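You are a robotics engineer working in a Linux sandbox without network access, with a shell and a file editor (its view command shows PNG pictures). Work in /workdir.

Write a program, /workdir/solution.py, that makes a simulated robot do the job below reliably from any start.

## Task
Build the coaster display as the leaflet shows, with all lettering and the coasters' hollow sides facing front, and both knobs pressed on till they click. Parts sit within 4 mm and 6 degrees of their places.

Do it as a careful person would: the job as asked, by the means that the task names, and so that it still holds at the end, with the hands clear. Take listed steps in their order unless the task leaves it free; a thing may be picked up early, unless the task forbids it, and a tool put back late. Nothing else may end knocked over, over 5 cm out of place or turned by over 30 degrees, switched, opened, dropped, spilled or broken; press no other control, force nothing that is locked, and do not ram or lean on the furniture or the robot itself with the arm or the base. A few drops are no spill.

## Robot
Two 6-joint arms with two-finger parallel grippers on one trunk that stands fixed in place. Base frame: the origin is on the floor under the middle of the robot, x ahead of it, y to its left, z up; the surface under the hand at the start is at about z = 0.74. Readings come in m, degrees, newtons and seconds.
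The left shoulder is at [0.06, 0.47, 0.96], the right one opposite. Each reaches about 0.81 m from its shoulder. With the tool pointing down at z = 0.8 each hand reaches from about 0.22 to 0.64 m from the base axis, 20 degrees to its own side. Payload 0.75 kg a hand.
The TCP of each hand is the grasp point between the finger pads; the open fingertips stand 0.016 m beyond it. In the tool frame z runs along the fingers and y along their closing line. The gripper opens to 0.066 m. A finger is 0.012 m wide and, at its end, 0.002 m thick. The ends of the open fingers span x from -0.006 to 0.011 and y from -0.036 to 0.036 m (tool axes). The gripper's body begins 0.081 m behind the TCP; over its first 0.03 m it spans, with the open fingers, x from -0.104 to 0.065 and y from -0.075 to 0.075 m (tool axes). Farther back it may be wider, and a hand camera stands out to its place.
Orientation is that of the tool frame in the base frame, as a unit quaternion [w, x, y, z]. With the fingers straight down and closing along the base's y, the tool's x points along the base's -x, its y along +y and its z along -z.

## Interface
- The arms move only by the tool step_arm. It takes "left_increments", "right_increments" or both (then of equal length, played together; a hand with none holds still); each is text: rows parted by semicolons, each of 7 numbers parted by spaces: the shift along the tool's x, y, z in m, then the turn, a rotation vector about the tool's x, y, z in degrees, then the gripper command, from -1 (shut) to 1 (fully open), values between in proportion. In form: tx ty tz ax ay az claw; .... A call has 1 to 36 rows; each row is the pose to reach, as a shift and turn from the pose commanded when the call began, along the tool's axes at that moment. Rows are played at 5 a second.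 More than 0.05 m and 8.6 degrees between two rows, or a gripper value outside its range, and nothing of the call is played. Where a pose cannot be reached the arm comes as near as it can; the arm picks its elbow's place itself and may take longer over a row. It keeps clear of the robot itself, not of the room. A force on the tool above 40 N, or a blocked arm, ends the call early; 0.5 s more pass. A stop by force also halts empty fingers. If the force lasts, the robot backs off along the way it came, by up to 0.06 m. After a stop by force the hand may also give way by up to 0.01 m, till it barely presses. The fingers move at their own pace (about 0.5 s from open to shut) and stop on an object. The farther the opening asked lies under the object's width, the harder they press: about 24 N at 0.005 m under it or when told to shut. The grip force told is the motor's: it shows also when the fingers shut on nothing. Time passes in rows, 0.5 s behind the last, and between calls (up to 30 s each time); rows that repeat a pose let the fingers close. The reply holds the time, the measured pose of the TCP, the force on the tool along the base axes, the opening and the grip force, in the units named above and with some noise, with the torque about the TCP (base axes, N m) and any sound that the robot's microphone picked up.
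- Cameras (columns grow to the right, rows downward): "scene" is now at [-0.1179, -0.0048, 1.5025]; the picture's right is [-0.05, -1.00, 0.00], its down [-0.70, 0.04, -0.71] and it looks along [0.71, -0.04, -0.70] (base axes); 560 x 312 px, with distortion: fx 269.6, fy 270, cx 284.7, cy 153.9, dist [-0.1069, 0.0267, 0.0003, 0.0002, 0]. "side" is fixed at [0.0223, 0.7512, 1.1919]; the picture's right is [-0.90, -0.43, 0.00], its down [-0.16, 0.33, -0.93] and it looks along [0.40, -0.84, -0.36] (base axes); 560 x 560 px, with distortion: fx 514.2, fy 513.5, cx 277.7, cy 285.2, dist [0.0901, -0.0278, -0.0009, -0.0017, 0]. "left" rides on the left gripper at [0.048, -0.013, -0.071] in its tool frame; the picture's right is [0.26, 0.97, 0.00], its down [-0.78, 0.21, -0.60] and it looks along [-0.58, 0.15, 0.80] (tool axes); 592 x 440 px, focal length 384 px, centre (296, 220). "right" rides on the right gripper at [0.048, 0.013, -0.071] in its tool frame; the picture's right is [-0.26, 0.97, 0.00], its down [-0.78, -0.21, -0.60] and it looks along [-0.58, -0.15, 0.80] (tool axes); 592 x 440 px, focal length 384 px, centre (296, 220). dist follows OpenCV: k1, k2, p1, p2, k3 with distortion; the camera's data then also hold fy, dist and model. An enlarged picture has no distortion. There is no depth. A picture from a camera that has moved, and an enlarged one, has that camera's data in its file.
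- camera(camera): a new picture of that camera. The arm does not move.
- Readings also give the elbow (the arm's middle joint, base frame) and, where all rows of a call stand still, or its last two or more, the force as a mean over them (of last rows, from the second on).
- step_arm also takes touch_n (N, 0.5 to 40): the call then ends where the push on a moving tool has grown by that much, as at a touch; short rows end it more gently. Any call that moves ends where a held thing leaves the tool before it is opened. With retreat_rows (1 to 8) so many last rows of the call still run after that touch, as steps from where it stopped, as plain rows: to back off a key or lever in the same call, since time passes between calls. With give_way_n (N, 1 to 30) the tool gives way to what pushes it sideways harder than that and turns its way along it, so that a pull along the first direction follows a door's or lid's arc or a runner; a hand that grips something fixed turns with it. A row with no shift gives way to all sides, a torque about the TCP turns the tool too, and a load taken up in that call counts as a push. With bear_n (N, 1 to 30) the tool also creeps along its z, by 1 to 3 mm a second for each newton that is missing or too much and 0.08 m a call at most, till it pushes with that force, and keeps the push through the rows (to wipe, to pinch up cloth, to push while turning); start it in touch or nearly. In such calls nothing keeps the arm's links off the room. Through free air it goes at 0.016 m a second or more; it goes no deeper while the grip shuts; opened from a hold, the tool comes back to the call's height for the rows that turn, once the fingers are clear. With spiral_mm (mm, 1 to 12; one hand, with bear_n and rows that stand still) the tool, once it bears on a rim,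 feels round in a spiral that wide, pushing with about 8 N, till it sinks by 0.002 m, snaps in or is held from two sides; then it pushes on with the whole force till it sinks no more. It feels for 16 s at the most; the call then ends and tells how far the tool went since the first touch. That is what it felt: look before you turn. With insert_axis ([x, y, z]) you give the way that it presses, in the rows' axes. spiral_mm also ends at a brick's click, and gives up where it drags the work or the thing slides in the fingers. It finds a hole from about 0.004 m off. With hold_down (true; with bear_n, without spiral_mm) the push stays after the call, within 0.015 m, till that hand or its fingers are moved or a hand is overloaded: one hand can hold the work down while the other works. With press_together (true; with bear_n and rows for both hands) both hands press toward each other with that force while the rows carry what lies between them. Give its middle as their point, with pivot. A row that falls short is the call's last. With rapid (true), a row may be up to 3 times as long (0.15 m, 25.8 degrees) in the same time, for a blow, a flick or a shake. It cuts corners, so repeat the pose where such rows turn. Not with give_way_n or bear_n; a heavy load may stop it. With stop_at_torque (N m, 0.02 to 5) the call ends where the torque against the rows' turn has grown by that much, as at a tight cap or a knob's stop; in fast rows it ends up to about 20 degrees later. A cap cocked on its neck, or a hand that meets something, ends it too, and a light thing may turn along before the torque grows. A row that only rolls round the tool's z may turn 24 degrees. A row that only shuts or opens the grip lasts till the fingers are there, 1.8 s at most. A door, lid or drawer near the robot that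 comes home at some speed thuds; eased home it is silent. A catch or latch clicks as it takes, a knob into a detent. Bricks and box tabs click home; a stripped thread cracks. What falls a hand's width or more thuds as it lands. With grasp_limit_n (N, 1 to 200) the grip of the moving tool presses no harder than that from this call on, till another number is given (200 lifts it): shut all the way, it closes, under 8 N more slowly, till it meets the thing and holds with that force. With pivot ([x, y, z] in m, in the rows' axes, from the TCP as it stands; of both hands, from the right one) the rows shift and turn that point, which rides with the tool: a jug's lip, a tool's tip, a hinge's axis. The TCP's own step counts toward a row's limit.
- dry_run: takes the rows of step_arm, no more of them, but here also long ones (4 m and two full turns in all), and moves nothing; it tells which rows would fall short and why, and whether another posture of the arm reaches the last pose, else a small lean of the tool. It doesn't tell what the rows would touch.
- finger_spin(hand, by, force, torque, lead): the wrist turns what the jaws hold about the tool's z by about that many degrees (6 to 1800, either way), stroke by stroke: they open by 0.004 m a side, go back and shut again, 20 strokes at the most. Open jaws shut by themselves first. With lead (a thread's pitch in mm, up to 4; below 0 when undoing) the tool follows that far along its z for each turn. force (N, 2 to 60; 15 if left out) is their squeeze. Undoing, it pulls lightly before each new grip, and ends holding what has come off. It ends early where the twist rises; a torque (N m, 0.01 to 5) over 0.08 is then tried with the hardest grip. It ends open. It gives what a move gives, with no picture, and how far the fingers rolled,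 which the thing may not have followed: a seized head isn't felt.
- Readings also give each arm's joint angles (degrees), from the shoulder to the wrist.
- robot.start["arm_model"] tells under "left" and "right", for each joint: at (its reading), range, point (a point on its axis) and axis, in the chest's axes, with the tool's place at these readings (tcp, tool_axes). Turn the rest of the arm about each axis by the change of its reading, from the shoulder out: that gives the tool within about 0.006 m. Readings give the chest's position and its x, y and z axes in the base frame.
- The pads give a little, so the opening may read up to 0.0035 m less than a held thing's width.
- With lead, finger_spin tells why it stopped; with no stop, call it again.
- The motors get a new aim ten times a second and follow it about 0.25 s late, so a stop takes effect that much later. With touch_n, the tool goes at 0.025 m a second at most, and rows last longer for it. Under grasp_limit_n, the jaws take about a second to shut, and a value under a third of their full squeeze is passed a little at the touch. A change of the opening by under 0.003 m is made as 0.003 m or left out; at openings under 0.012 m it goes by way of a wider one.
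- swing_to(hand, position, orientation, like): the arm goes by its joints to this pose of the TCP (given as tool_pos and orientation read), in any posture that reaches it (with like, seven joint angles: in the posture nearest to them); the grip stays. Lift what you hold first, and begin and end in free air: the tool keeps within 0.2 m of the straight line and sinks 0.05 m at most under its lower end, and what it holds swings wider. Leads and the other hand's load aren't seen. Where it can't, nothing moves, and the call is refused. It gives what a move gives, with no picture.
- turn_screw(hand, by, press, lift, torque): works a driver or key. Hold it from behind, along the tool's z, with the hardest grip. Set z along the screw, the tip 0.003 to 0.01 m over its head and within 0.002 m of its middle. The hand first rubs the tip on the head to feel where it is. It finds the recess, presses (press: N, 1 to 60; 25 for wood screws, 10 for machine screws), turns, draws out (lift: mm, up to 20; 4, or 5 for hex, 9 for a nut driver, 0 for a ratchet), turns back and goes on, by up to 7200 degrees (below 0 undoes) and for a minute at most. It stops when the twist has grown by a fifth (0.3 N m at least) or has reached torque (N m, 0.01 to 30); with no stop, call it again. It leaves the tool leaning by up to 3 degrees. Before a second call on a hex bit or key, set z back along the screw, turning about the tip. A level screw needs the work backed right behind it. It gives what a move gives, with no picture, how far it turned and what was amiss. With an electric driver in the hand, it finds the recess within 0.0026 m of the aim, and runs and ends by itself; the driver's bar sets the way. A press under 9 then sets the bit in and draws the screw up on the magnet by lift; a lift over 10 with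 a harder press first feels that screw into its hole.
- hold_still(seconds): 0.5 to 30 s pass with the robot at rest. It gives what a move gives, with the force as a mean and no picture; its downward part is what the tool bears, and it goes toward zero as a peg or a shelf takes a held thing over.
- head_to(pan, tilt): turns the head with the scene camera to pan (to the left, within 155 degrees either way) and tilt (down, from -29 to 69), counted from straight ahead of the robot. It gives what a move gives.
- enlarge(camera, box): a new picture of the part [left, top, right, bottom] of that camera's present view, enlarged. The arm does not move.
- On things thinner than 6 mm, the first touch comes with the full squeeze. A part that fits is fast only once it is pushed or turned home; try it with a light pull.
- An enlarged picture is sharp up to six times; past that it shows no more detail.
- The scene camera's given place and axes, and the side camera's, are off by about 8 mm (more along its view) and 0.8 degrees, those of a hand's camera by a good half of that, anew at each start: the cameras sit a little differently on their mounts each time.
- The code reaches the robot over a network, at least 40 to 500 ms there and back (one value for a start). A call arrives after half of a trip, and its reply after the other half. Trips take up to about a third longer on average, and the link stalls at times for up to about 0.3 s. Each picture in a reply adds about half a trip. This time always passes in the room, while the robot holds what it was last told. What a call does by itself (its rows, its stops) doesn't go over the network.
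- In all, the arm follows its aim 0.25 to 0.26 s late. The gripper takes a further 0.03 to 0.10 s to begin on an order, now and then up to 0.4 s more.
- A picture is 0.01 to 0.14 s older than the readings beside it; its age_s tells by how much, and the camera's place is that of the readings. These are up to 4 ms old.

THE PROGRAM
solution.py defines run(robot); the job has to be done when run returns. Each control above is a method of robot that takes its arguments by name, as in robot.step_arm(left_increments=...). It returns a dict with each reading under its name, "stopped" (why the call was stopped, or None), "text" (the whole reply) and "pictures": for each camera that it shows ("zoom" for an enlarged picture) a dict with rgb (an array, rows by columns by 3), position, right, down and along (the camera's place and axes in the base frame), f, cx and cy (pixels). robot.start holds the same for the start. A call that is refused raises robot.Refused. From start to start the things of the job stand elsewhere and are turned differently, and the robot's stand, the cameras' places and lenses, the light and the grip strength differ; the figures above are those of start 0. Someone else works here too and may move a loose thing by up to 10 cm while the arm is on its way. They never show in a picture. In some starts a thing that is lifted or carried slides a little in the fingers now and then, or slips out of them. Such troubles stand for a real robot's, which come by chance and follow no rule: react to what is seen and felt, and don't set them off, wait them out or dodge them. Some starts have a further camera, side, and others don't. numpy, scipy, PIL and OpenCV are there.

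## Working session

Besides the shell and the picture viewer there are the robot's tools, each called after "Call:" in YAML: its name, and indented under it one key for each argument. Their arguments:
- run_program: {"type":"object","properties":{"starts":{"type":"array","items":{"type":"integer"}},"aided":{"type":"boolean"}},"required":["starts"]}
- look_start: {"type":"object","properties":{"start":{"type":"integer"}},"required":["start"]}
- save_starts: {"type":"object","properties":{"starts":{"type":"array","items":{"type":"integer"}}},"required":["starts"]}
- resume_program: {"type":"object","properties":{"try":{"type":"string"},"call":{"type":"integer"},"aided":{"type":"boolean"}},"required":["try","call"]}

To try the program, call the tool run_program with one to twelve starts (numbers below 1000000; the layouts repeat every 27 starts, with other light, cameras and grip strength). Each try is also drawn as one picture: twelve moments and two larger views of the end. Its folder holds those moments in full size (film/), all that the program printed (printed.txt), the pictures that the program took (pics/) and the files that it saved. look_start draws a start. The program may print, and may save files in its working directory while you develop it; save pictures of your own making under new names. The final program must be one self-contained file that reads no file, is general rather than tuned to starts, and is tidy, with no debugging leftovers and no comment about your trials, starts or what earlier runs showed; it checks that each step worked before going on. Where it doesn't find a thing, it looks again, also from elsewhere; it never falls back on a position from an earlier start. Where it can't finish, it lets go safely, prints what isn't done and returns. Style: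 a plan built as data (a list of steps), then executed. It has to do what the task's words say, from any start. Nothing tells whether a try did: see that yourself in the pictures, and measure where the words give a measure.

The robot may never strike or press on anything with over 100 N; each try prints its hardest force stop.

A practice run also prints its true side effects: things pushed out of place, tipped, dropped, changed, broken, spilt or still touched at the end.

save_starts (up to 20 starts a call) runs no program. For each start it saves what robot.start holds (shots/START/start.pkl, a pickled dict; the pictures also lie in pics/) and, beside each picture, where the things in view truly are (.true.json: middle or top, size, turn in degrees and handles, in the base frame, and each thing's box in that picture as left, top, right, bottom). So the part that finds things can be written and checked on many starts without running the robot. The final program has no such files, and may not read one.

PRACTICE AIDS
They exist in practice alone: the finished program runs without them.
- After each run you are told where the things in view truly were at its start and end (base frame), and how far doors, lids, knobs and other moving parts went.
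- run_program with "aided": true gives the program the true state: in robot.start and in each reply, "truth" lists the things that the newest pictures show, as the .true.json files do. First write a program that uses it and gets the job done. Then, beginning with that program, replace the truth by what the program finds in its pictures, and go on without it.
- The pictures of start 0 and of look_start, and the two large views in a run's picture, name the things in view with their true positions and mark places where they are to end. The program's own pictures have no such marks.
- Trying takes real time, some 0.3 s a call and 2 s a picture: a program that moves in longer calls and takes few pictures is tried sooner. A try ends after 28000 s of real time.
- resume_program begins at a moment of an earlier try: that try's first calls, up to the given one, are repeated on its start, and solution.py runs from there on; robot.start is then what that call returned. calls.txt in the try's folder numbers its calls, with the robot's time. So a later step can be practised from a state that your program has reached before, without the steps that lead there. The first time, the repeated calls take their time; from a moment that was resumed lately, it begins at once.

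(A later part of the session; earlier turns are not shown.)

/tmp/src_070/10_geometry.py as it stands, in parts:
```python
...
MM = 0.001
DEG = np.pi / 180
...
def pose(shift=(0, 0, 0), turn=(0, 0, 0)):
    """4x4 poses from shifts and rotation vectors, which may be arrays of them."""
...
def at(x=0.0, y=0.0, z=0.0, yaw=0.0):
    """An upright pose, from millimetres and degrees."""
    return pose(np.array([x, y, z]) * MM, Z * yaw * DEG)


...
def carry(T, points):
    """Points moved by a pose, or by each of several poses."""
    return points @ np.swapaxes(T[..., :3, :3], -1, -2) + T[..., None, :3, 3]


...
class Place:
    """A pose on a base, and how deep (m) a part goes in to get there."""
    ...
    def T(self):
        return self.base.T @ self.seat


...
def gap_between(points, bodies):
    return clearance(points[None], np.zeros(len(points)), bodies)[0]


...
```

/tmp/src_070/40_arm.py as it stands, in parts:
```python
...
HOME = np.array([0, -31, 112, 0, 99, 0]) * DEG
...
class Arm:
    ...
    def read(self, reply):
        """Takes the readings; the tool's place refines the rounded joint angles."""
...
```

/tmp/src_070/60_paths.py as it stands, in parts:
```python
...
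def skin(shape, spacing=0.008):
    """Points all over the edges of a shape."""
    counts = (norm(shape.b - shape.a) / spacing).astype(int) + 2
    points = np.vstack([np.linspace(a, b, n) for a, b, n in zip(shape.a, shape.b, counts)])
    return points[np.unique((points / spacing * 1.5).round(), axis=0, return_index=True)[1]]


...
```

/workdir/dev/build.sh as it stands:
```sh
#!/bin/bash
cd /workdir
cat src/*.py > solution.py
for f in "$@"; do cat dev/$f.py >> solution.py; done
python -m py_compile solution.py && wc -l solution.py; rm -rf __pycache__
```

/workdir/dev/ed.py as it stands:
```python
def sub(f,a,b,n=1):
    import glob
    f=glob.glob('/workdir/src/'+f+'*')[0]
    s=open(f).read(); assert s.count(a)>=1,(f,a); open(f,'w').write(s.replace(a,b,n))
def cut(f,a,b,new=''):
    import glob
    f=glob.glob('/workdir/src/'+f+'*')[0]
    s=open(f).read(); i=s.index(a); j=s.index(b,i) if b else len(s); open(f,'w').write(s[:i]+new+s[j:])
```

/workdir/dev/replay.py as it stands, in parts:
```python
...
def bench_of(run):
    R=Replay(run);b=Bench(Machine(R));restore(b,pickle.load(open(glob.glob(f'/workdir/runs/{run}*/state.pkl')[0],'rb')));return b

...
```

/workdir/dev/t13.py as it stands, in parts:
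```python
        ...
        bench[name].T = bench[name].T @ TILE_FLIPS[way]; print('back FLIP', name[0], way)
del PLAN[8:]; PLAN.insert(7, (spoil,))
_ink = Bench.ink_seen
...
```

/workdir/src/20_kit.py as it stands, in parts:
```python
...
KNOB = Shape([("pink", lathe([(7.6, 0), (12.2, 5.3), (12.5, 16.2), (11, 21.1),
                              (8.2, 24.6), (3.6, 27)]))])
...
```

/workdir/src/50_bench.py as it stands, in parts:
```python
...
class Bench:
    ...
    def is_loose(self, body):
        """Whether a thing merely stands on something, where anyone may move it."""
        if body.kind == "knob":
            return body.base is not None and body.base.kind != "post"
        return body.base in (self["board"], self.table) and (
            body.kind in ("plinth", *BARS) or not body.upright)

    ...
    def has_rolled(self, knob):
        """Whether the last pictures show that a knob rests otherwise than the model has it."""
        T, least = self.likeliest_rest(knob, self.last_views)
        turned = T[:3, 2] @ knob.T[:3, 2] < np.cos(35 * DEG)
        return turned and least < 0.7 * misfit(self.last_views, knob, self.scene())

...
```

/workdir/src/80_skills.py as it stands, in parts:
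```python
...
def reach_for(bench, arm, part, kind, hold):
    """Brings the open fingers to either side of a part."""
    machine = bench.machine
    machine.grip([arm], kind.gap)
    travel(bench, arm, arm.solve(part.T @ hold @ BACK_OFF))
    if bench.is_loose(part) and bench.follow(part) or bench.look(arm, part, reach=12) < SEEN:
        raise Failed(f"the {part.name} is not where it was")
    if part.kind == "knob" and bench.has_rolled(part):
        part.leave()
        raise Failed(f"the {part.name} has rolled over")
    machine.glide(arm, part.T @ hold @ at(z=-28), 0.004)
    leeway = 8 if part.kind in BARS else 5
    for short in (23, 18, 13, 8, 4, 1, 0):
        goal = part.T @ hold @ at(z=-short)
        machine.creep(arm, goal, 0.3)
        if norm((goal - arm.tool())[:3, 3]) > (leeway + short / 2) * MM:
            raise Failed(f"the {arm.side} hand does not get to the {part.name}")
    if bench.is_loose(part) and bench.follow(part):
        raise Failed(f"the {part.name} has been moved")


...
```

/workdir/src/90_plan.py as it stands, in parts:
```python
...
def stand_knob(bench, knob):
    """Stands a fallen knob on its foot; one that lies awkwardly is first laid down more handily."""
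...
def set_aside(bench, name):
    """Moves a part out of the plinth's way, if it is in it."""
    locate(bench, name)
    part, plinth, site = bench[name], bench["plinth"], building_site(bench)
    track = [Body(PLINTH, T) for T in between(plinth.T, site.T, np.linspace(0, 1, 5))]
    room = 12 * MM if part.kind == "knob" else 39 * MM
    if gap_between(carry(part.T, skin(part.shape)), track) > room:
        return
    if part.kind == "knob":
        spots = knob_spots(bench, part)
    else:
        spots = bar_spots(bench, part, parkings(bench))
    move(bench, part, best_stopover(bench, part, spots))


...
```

View /workdir/dev/a.png

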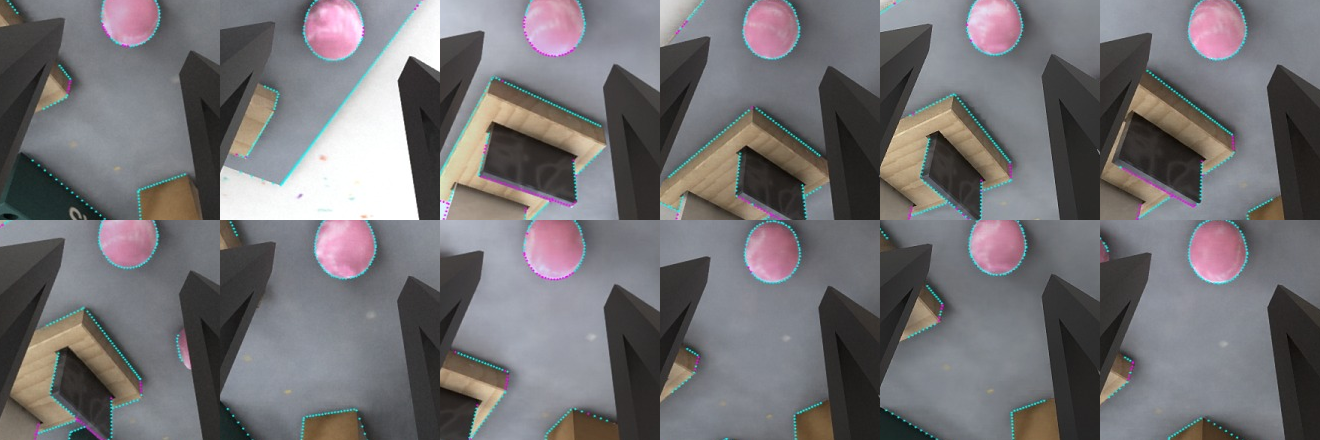

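```bash
cd /workdir && cat > dev/x.py <<'EOF'
exec(open('/workdir/dev/ed.py').read())
sub('50', """        if part.kind == "knob":
            part.T = self.likeliest_rest""", """        if part.kind == "knob" and self.is_loose(part):
            part.T = self.likeliest_rest""")
sub('80', """    if part.kind == "knob" and bench.has_rolled(part):""", """    if part.kind == "knob" and bench.is_loose(part) and bench.has_rolled(part):""")
EOF
python dev/x.py; sed 's/^del PLAN\[8:\]; //; /^_ink/,$d' dev/t13.py > dev/t16.py; cat dev/t16.py; dev/build.sh debug t3 t16 t14; awk 'length>100' src/*.py
```

```text
# the model has the racked tiles the wrong way round, so that they are really put in wrong; short plan
def spoil(bench):
    rng = np.random.default_rng(int(abs(bench.machine.robot.start['left_tool_pos'][1]) * 1e4 + bench.lens['f'] * 100))
    for name, way in zip(('black tile', 'white tile'), rng.permutation(4)):
        bench[name].T = bench[name].T @ TILE_FLIPS[way]; print('back FLIP', name[0], way)
PLAN.insert(7, (spoil,))
2731 solution.py
```

Call:
run_program:
  starts: [68,3050,3075,3041]
  aided: true

```text
start 68: the program ran to its end; ended at 3450 s after 1871 calls; force stops 0; side effects: none; picture: runs/073_start68/film.png
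truly, at the start (base frame, m): terrazzo display plinth middle [0.541, -0.011, 0.777], turned 83.0 degrees; slotted oak riser middle [0.421, -0.04, 0.771], turned -91.0 degrees; purple display coaster middle [0.43, -0.361, 0.8], turned -91.0 degrees; blue display coaster middle [0.592, -0.347, 0.8], turned -91.0 degrees; green display coaster middle [0.322, -0.359, 0.8], turned -91.0 degrees; yellow display coaster middle [0.484, -0.345, 0.8], turned -91.0 degrees; orange display coaster middle [0.376, -0.344, 0.8], turned -91.0 degrees; red display coaster middle [0.538, -0.362, 0.8], turned -91.0 degrees; sign post middle [0.58, 0.298, 0.852], turned -91.0 degrees; sign post middle [0.579, 0.228, 0.852], turned -91.0 degrees; header sign middle [0.365, -0.04, 0.769], turned -95.0 degrees; black price tile middle [0.4, 0.265, 0.774], turned -91.0 degrees; white price tile middle [0.34, 0.266, 0.774], turned -91.0 degrees; post knob middle [0.475, 0.313, 0.762], turned 6.0 degrees; post knob middle [0.489, 0.229, 0.762], turned -91.0 degrees; coaster display work board middle [0.461, -0.041, 0.753], turned -91.0 degrees
truly, at the end (base frame, m): terrazzo display plinth middle [0.366, -0.004, 0.777], turned 88.0 degrees; slotted oak riser middle [0.329, -0.003, 0.813], turned -92.0 degrees; purple display coaster middle [0.326, -0.111, 0.868], turned 88.0 degrees; blue display coaster middle [0.329, 0.0, 0.868], turned 88.0 degrees; green display coaster middle [0.333, 0.105, 0.868], turned 88.0 degrees; yellow display coaster middle [0.375, -0.114, 0.823], turned 88.0 degrees; orange display coaster middle [0.378, -0.006, 0.823], turned 88.0 degrees; red display coaster middle [0.382, 0.104, 0.823], turned 88.0 degrees; sign post middle [0.335, 0.177, 0.871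], turned -172.0 degrees; sign post middle [0.324, -0.183, 0.871], turned 169.0 degrees; header sign middle [0.33, -0.003, 0.943], turned 88.0 degrees; black price tile middle [0.412, -0.059, 0.8], turned 88.0 degrees; white price tile middle [0.416, 0.047, 0.8], turned 88.0 degrees; post knob middle [0.334, 0.177, 0.977], turned 13.0 degrees; post knob middle [0.324, -0.183, 0.977], turned 72.0 degrees
Trouble: the knob 1 did not stay in its place. 151 | Trouble: a move ended early: stopped in row 6 (left hand): the held thing left the tool; t | back 5 0.42/0.37 t92 h89 | back laid 1 -45 | Trouble: a move ended early: stopped in row 17 (left hand): the held thing left the tool;  | back 5 0.47/0.68 t92 h-75 | back laid 2 -45 | back FLIP b 0 | back FLIP w 2 | Trouble: the right hand does not get to the white tile. 929 | Trouble: the white tile is the wrong way round. 1081 | back 2 0.25/0.67 t92 h-45 | Trouble: the knob 1 has rolled over. 1480 | back 5 0.38/0.31 t92 h-45 | Trouble: a move ended early: stopped in row 8 (left hand): the held thing left the tool; t | back 5 0.40/0.35 t92 h45 | back 2 0.23/0.73 t92 h-45 | Trouble: the knob 2 has rolled over. 1718 | back 5 0.37/0.31 t92 h-45 | BUILT

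start 3050: the program ran to its end; ended at 612 s after 361 calls; force stops 0; side effects: none; picture: runs/073_start3050/film.png
truly, at the start (base frame, m): terrazzo display plinth middle [0.574, -0.046, 0.777], turned 88.0 degrees; slotted oak riser middle [0.462, -0.131, 0.771], turned 93.0 degrees; purple display coaster middle [0.488, -0.376, 0.8], turned -89.0 degrees; blue display coaster middle [0.65, -0.356, 0.8], turned -89.0 degrees; green display coaster middle [0.38, -0.379, 0.8], turned -89.0 degrees; yellow display coaster middle [0.542, -0.359, 0.8], turned -89.0 degrees; orange display coaster middle [0.434, -0.361, 0.8], turned -89.0 degrees; red display coaster middle [0.596, -0.373, 0.8], turned -89.0 degrees; sign post middle [0.614, 0.288, 0.852], turned -89.0 degrees; sign post middle [0.615, 0.218, 0.852], turned -89.0 degrees; header sign middle [0.387, -0.058, 0.769], turned -89.0 degrees; black price tile middle [0.434, 0.248, 0.774], turned -89.0 degrees; white price tile middle [0.374, 0.247, 0.774], turned -89.0 degrees; post knob middle [0.531, 0.332, 0.762], turned 139.0 degrees; post knob middle [0.533, 0.225, 0.762], turned -35.0 degrees; coaster display work board middle [0.507, -0.055, 0.753], turned -89.0 degrees
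truly, at the end (base frame, m): terrazzo display plinth middle [0.574, -0.046, 0.777], turned 88.0 degrees; slotted oak riser middle [0.462, -0.131, 0.771], turned 93.0 degrees; purple display coaster middle [0.488, -0.376, 0.8], turned -89.0 degrees; blue display coaster middle [0.65, -0.356, 0.8], turned -89.0 degrees; green display coaster middle [0.38, -0.379, 0.8], turned -89.0 degrees; yellow display coaster middle [0.542, -0.359, 0.8], turned -89.0 degrees; orange display coaster middle [0.434, -0.361, 0.8], turned -89.0 degrees; red display coaster middle [0.596, -0.373, 0.8], turned -89.0 degrees; sign post middle [0.614, 0.287, 0.852], turned -89.0 degrees; sign post middle [0.615, 0.218, 0.852], turned -89.0 degrees; header sign middle [0.387, -0.058, 0.769], turned -89.0 degrees; black price tile middle [0.435, 0.248, 0.774], turned -89.0 degrees; white price tile middle [0.375, 0.247, 0.774], turned -89.0 degrees; post knob middle [0.531, 0.332, 0.762], turned 139.0 degrees; post knob middle [0.533, 0.255, 0.761], turned -28.0 degrees
Trouble: the knob 1 did not stay in its place. 111 | back laid 1 61 | Trouble: no hand can move the knob 2. 250 | Trouble: no hand can move the knob 2. 265 | back 5 0.30/0.30 t0 h0 | Trouble: no hand can move the knob 2. 291 | Trouble: no hand can move the knob 2. 306 | back 5 0.28/0.28 t0 h0 | Trouble: no hand can move the knob 2. 332 | Trouble: no hand can move the knob 2. 347 | UNDONE topple ('knob 2',)

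start 3075: the program ran to its end; ended at 2709 s after 1633 calls; force stops 0; side effects: none; picture: runs/073_start3075/film.png
truly, at the start (base frame, m): terrazzo display plinth middle [0.59, -0.04, 0.777], turned -90.0 degrees; slotted oak riser middle [0.465, -0.039, 0.771], turned -90.0 degrees; purple display coaster middle [0.476, -0.359, 0.8], turned -90.0 degrees; blue display coaster middle [0.638, -0.344, 0.8], turned -90.0 degrees; green display coaster middle [0.368, -0.358, 0.8], turned -90.0 degrees; yellow display coaster middle [0.53, -0.343, 0.8], turned -90.0 degrees; orange display coaster middle [0.422, -0.343, 0.8], turned -90.0 degrees; red display coaster middle [0.584, -0.36, 0.8], turned -90.0 degrees; sign post middle [0.623, 0.3, 0.852], turned -90.0 degrees; sign post middle [0.622, 0.23, 0.852], turned -90.0 degrees; header sign middle [0.379, -0.02, 0.769], turned 85.0 degrees; black price tile middle [0.442, 0.266, 0.774], turned -90.0 degrees; white price tile middle [0.382, 0.267, 0.774], turned -90.0 degrees; post knob middle [0.526, 0.351, 0.762], turned -42.0 degrees; post knob middle [0.518, 0.196, 0.762], turned -46.0 degrees; coaster display work board middle [0.505, -0.039, 0.753], turned -90.0 degrees
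truly, at the end (base frame, m): terrazzo display plinth middle [0.412, -0.005, 0.777], turned -91.0 degrees; slotted oak riser middle [0.449, -0.005, 0.813], turned -91.0 degrees; purple display coaster middle [0.451, 0.103, 0.868], turned -91.0 degrees; blue display coaster middle [0.449, -0.008, 0.868], turned -91.0 degrees; green display coaster middle [0.448, -0.114, 0.868], turned -91.0 degrees; yellow display coaster middle [0.402, 0.099, 0.823], turned -91.0 degrees; orange display coaster middle [0.399, -0.008, 0.823], turned -91.0 degrees; red display coaster middle [0.399, -0.109, 0.823], turned -91.0 degrees; sign post middle [0.451, 0.174, 0.871], turned -134.0 degrees; sign post middle [0.446, -0.186, 0.871], turned -138.0 degrees; header sign middle [0.449, -0.006, 0.943], turned -91.0 degrees; black price tile middle [0.365, 0.048, 0.8], turned -91.0 degrees; white price tile middle [0.363, -0.058, 0.8], turned -91.0 degrees; post knob middle [0.451, 0.174, 0.977], turned 60.0 degrees; post knob middle [0.446, -0.186, 0.977], turned 59.0 degrees
back laid 1 178 | back laid 2 -30 | back FLIP b 3 | back FLIP w 2 | Trouble: the white tile is the wrong way round. 603 | Trouble: the black tile is the wrong way round. 769 | Trouble: the black tile does not sit level in its slot. 829 | back 2 0.35/0.57 t92 h180 | Trouble: the knob 1 has rolled over. 1205 | back 5 0.37/0.30 t92 h180 | back 2 0.26/0.71 t92 h-30 | Trouble: the knob 2 has rolled over. 1408 | back 5 0.42/0.35 t92 h-30 | Trouble: a move ended early: stopped in row 10 (left hand): the held thing left the tool;  | back 5 0.34/0.33 t0 h0 | BUILT

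start 3041: the program ran to its end; ended at 2951 s after 1506 calls; force stops 0; side effects: none; picture: runs/073_start3041/film.png
truly, at the start (base frame, m): terrazzo display plinth middle [0.544, -0.055, 0.777], turned -89.0 degrees; slotted oak riser middle [0.419, -0.057, 0.771], turned -89.0 degrees; purple display coaster middle [0.437, -0.377, 0.8], turned -89.0 degrees; blue display coaster middle [0.598, -0.358, 0.8], turned -89.0 degrees; green display coaster middle [0.329, -0.378, 0.8], turned -89.0 degrees; yellow display coaster middle [0.49, -0.36, 0.8], turned -89.0 degrees; orange display coaster middle [0.382, -0.362, 0.8], turned -89.0 degrees; red display coaster middle [0.545, -0.375, 0.8], turned -89.0 degrees; sign post middle [0.569, 0.285, 0.852], turned -89.0 degrees; sign post middle [0.57, 0.215, 0.852], turned -89.0 degrees; header sign middle [0.339, -0.058, 0.769], turned -89.0 degrees; black price tile middle [0.389, 0.248, 0.774], turned -89.0 degrees; white price tile middle [0.329, 0.247, 0.774], turned -89.0 degrees; post knob middle [0.478, 0.263, 0.762], turned -138.0 degrees; post knob middle [0.48, 0.214, 0.762], turned -89.0 degrees; coaster display work board middle [0.459, -0.056, 0.753], turned -89.0 degrees
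truly, at the end (base frame, m): terrazzo display plinth middle [0.372, -0.025, 0.777], turned -88.0 degrees; slotted oak riser middle [0.409, -0.024, 0.813], turned -88.0 degrees; purple display coaster middle [0.405, 0.084, 0.868], turned -88.0 degrees; blue display coaster middle [0.409, -0.025, 0.868], turned -88.0 degrees; green display coaster middle [0.413, -0.128, 0.868], turned -88.0 degrees; yellow display coaster middle [0.355, 0.077, 0.823], turned -88.0 degrees; orange display coaster middle [0.359, -0.023, 0.823], turned -88.0 degrees; red display coaster middle [0.365, -0.129, 0.823], turned -88.0 degrees; sign post middle [0.401, 0.156, 0.871], turned -130.0 degrees; sign post middle [0.416, -0.204, 0.871], turned -146.0 degrees; header sign middle [0.409, -0.024, 0.943], turned -88.0 degrees; black price tile middle [0.322, 0.025, 0.8], turned -88.0 degrees; white price tile middle [0.326, -0.081, 0.8], turned -88.0 degrees; post knob middle [0.401, 0.156, 0.977], turned 151.0 degrees; post knob middle [0.416, -0.204, 0.977], turned -55.0 degrees
back laid 1 1 | Trouble: the knob 2 did not stay in its place. 193 | Trouble: the knob 2 is not where it was. 215 | back 5 0.44/0.38 t92 h89 | back laid 2 -103 | Trouble: a move ended early: stopped in row 10 (right hand): the held thing left the tool; | back FLIP b 3 | back FLIP w 0 | Trouble: the black tile is the wrong way round. 862 | back 2 0.31/0.59 t92 h0 | Trouble: the knob 1 has rolled over. 1234 | back 5 0.38/0.33 t92 h0 | back 2 0.16/0.65 t92 h-105 | Trouble: the knob 2 has rolled over. 1392 | back 5 0.29/0.24 t92 h-105 | BUILT
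```

```bash
cd /workdir && cat > /tmp/k4.py <<'EOF'
exec(open('/workdir/dev/replay.py').read())
run=sys.argv[1]; b=bench_of(run); rng=np.random.default_rng(len(run)+int(run[-2:]))
for a in b.arms: a.q=HOME.copy(); a.held=None
k,o=b['knob 1'],b['knob 2']; k.base=o.base=b['board']; out=[]
def move(b,p,w):
    out.append('%.0f%s'%(w.cost,'' if not w.arm else 'u' if w.place.T[2,2]>.9 else 'l'))
    if w.arm: p.T=w.place.T
n=0
while n<8:
    o.T=b['board'].T@at(rng.uniform(-10,60),rng.uniform(250,380))
    x,y=rng.uniform(-60,130),rng.uniform(170,470); z=12.5 if y<400 else 3.5
    p=Place(b['board'],at(x,y,z,rng.uniform(0,360))@pose(turn=Y*92*DEG)@pose(-KNOB.middle))
    pts=carry(p.T,skin(KNOB)); pts=pts[pts[:,2]>pts[:,2].min()+4*MM]
    if gap_between(pts,[t for t in b.things.values() if t is not k])<1*MM: continue
    k.T=p.T; n+=1; out.append('| %d,%d'%(x,y)); stand_knob(b,k)
print(run[9:],*out)
EOF
nproc; for r in 073_start68 073_start3075 073_start3041; do OMP_NUM_THREADS=1 timeout 200 python /tmp/k4.py $r & done; wait
```

```text
2
3041 | -35,447 3u | 59,220 7l 3u | 43,466 3u | 70,271 14l 3u | 124,175 10l 3u | -6,382 7l 3u | -19,464 3u | -22,286 14u
3075 | 70,376 7u | 0,231 16l 3u | 56,233 7l 3u | 44,459 3u | -58,445 3u | 24,396 5u | -18,329 7l 3u | 37,215 3u
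68 | 115,180 9l 3u | 11,200 7l 3u | 63,447 6u | 82,211 7l 3u | 65,170 8l 3u | 129,468 7l 3u | 119,212 9l 3u | 9,171 8l 3u
```

```bash
cd /workdir && dev/build.sh && cp solution.py /tmp/solution_074.py && cp -r src /tmp/src_074 && awk 'length>100' solution.py; python -m pyflakes solution.py 2>&1 | head -5; grep -n -i -E "truth|open\(|pickle|debug" solution.py | head; diff /tmp/solution_070.py solution.py | grep '^[<>]' | cut -c1-102
```

```text
2567 solution.py
python3.13: No module named pyflakes
<     lying: float = 0.0      # by how much less deep it is gripped when it lies
<     "post": Kind(16, POST_GRASPS, spins(Z, 10), 22, axis=Z, lying=11),
>     "post": Kind(16, POST_GRASPS, spins(Z, 10), 22, axis=Z),
> # Round parts are gripped less deeply when they lie.
> LYING = {kind: replace(KINDS[kind], grasps=holds @ at(z=-11)) for kind, holds in (
>     ("post", POST_GRASPS), ("knob", grasps([(0, 0, 13)], range(0, 111, 10))))}
> # The ways in which a knob comes to rest, as turns about its middle: on its foot, on its head,
> # on its bevel and on its side.
> KNOB_ON_SIDE = spins(Z, 15) @ pose(turn=Y * 92 * DEG)
> KNOB_RESTS = np.vstack([spins(Y, 180), spins(Z, 15) @ pose(turn=Y * 49 * DEG), KNOB_ON_SIDE])
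> def misfit(views, body, scene):
>     """By how much (mm, 1 at most) a body's outline misses the edges, wherever it is in a view."""
>     start, squares, total = body.T, 1.0, 1.0
>     for view in views:
>         fit([view], [body], scene, [Free([body], pose(body.middle), 2, 0.01)])
>         for line in outlines([view], [body], scene, 2):
>             scale = MM * norm(line.gradient()[1])
>             offset, weight = line.edges(2 + 2 * scale.max())
>             weight = np.minimum(2 * weight, 1)
>             squares += weight @ np.minimum(abs(offset) / scale, 1) ** 2
>             total += weight.sum()
>         body.T = start
>     return np.sqrt(squares / total)
> 
> 
>         if part.kind == "knob" and self.is_loose(part):
>             part.T = self.likeliest_rest(part, views)[0]
>     def likeliest_rest(self, knob, views):
>         """The way of resting in which a knob fits some views best, and its misfit then."""
>         scene = [body for body in self.scene() if body is not knob]
>         rests = pose(knob.middle) @ KNOB_RESTS @ pose(-KNOB.middle)
>         misfits = np.array([misfit(views, Body(KNOB, T), scene) for T in rests])
>         misfits[1:] *= 1.15
>         return rests[misfits.argmin()], misfits.min()
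> 
>     def has_rolled(self, knob):
>         """Whether the last pictures show that a knob rests otherwise than the model has it."""
>         T, least = self.likeliest_rest(knob, self.last_views)
>         turned = T[:3, 2] @ knob.T[:3, 2] < np.cos(35 * DEG)
>         return turned and least < 0.7 * misfit(self.last_views, knob, self.scene())
> 
<     holds = kind.holds @ at(z=-kind.lying * (start[2, 2] < 0.9))
>     if start[2, 2] < 0.9:
>         kind = LYING.get(part.kind, kind)
>     holds = kind.holds
>     if part.kind == "knob" and bench.is_loose(part) and bench.has_rolled(part):
>         part.leave()
>         raise Failed(f"the {part.name} has rolled over")
<     """Makes sure that a loose part is where the model has it, and that a bar stands upright."""
>     """Makes sure that a loose part is where the model has it; stands a fallen bar or knob up."""
>     if part.kind == "knob" and not part.upright:
>         stand_knob(bench, part)
> def knob_spots(bench, knob):
>     """Free places for a knob on the board, between the racks on the left."""
>     spots = [Place(bench["board"], at(x, y)) for x in (0, 45) for y in (290, 330, 370)]
>     return [(spot, 0) for spot in spots if is_free(bench, knob, spot)]
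> 
> 
> def stand_knob(bench, knob):
>     """Stands a fallen knob on its foot; one that lies awkwardly is first laid down more handily."""
>     spots = knob_spots(bench, knob) + [(spot, 1) for spot in parkings(bench)[::2]
>                                        if is_free(bench, knob, spot)]
>     lying = [(Place(spot.base, spot.seat @ at(z=12.5) @ turn @ pose(-KNOB.middle)), spot)
>              for spot, _ in spots[::2] for turn in KNOB_ON_SIDE[::3]]
>     handy = sorted(((rest, 3 + best_carry(bench, knob, rest.T, spot).cost) for rest, spot in lying),
>                    key=lambda option: option[1])
>     move(bench, knob, best_stopover(bench, knob, spots + handy[:8]))
>     if not knob.upright:
>         move(bench, knob, best_stopover(bench, knob, spots))
> 
> 
<         spots = [Place(bench["board"], at(x, y)) for x in (0, 45) for y in (290, 330, 370)]
<         spots = [(spot, 0) for spot in spots if is_free(bench, part, spot)]
>         spots = knob_spots(bench, part)
```

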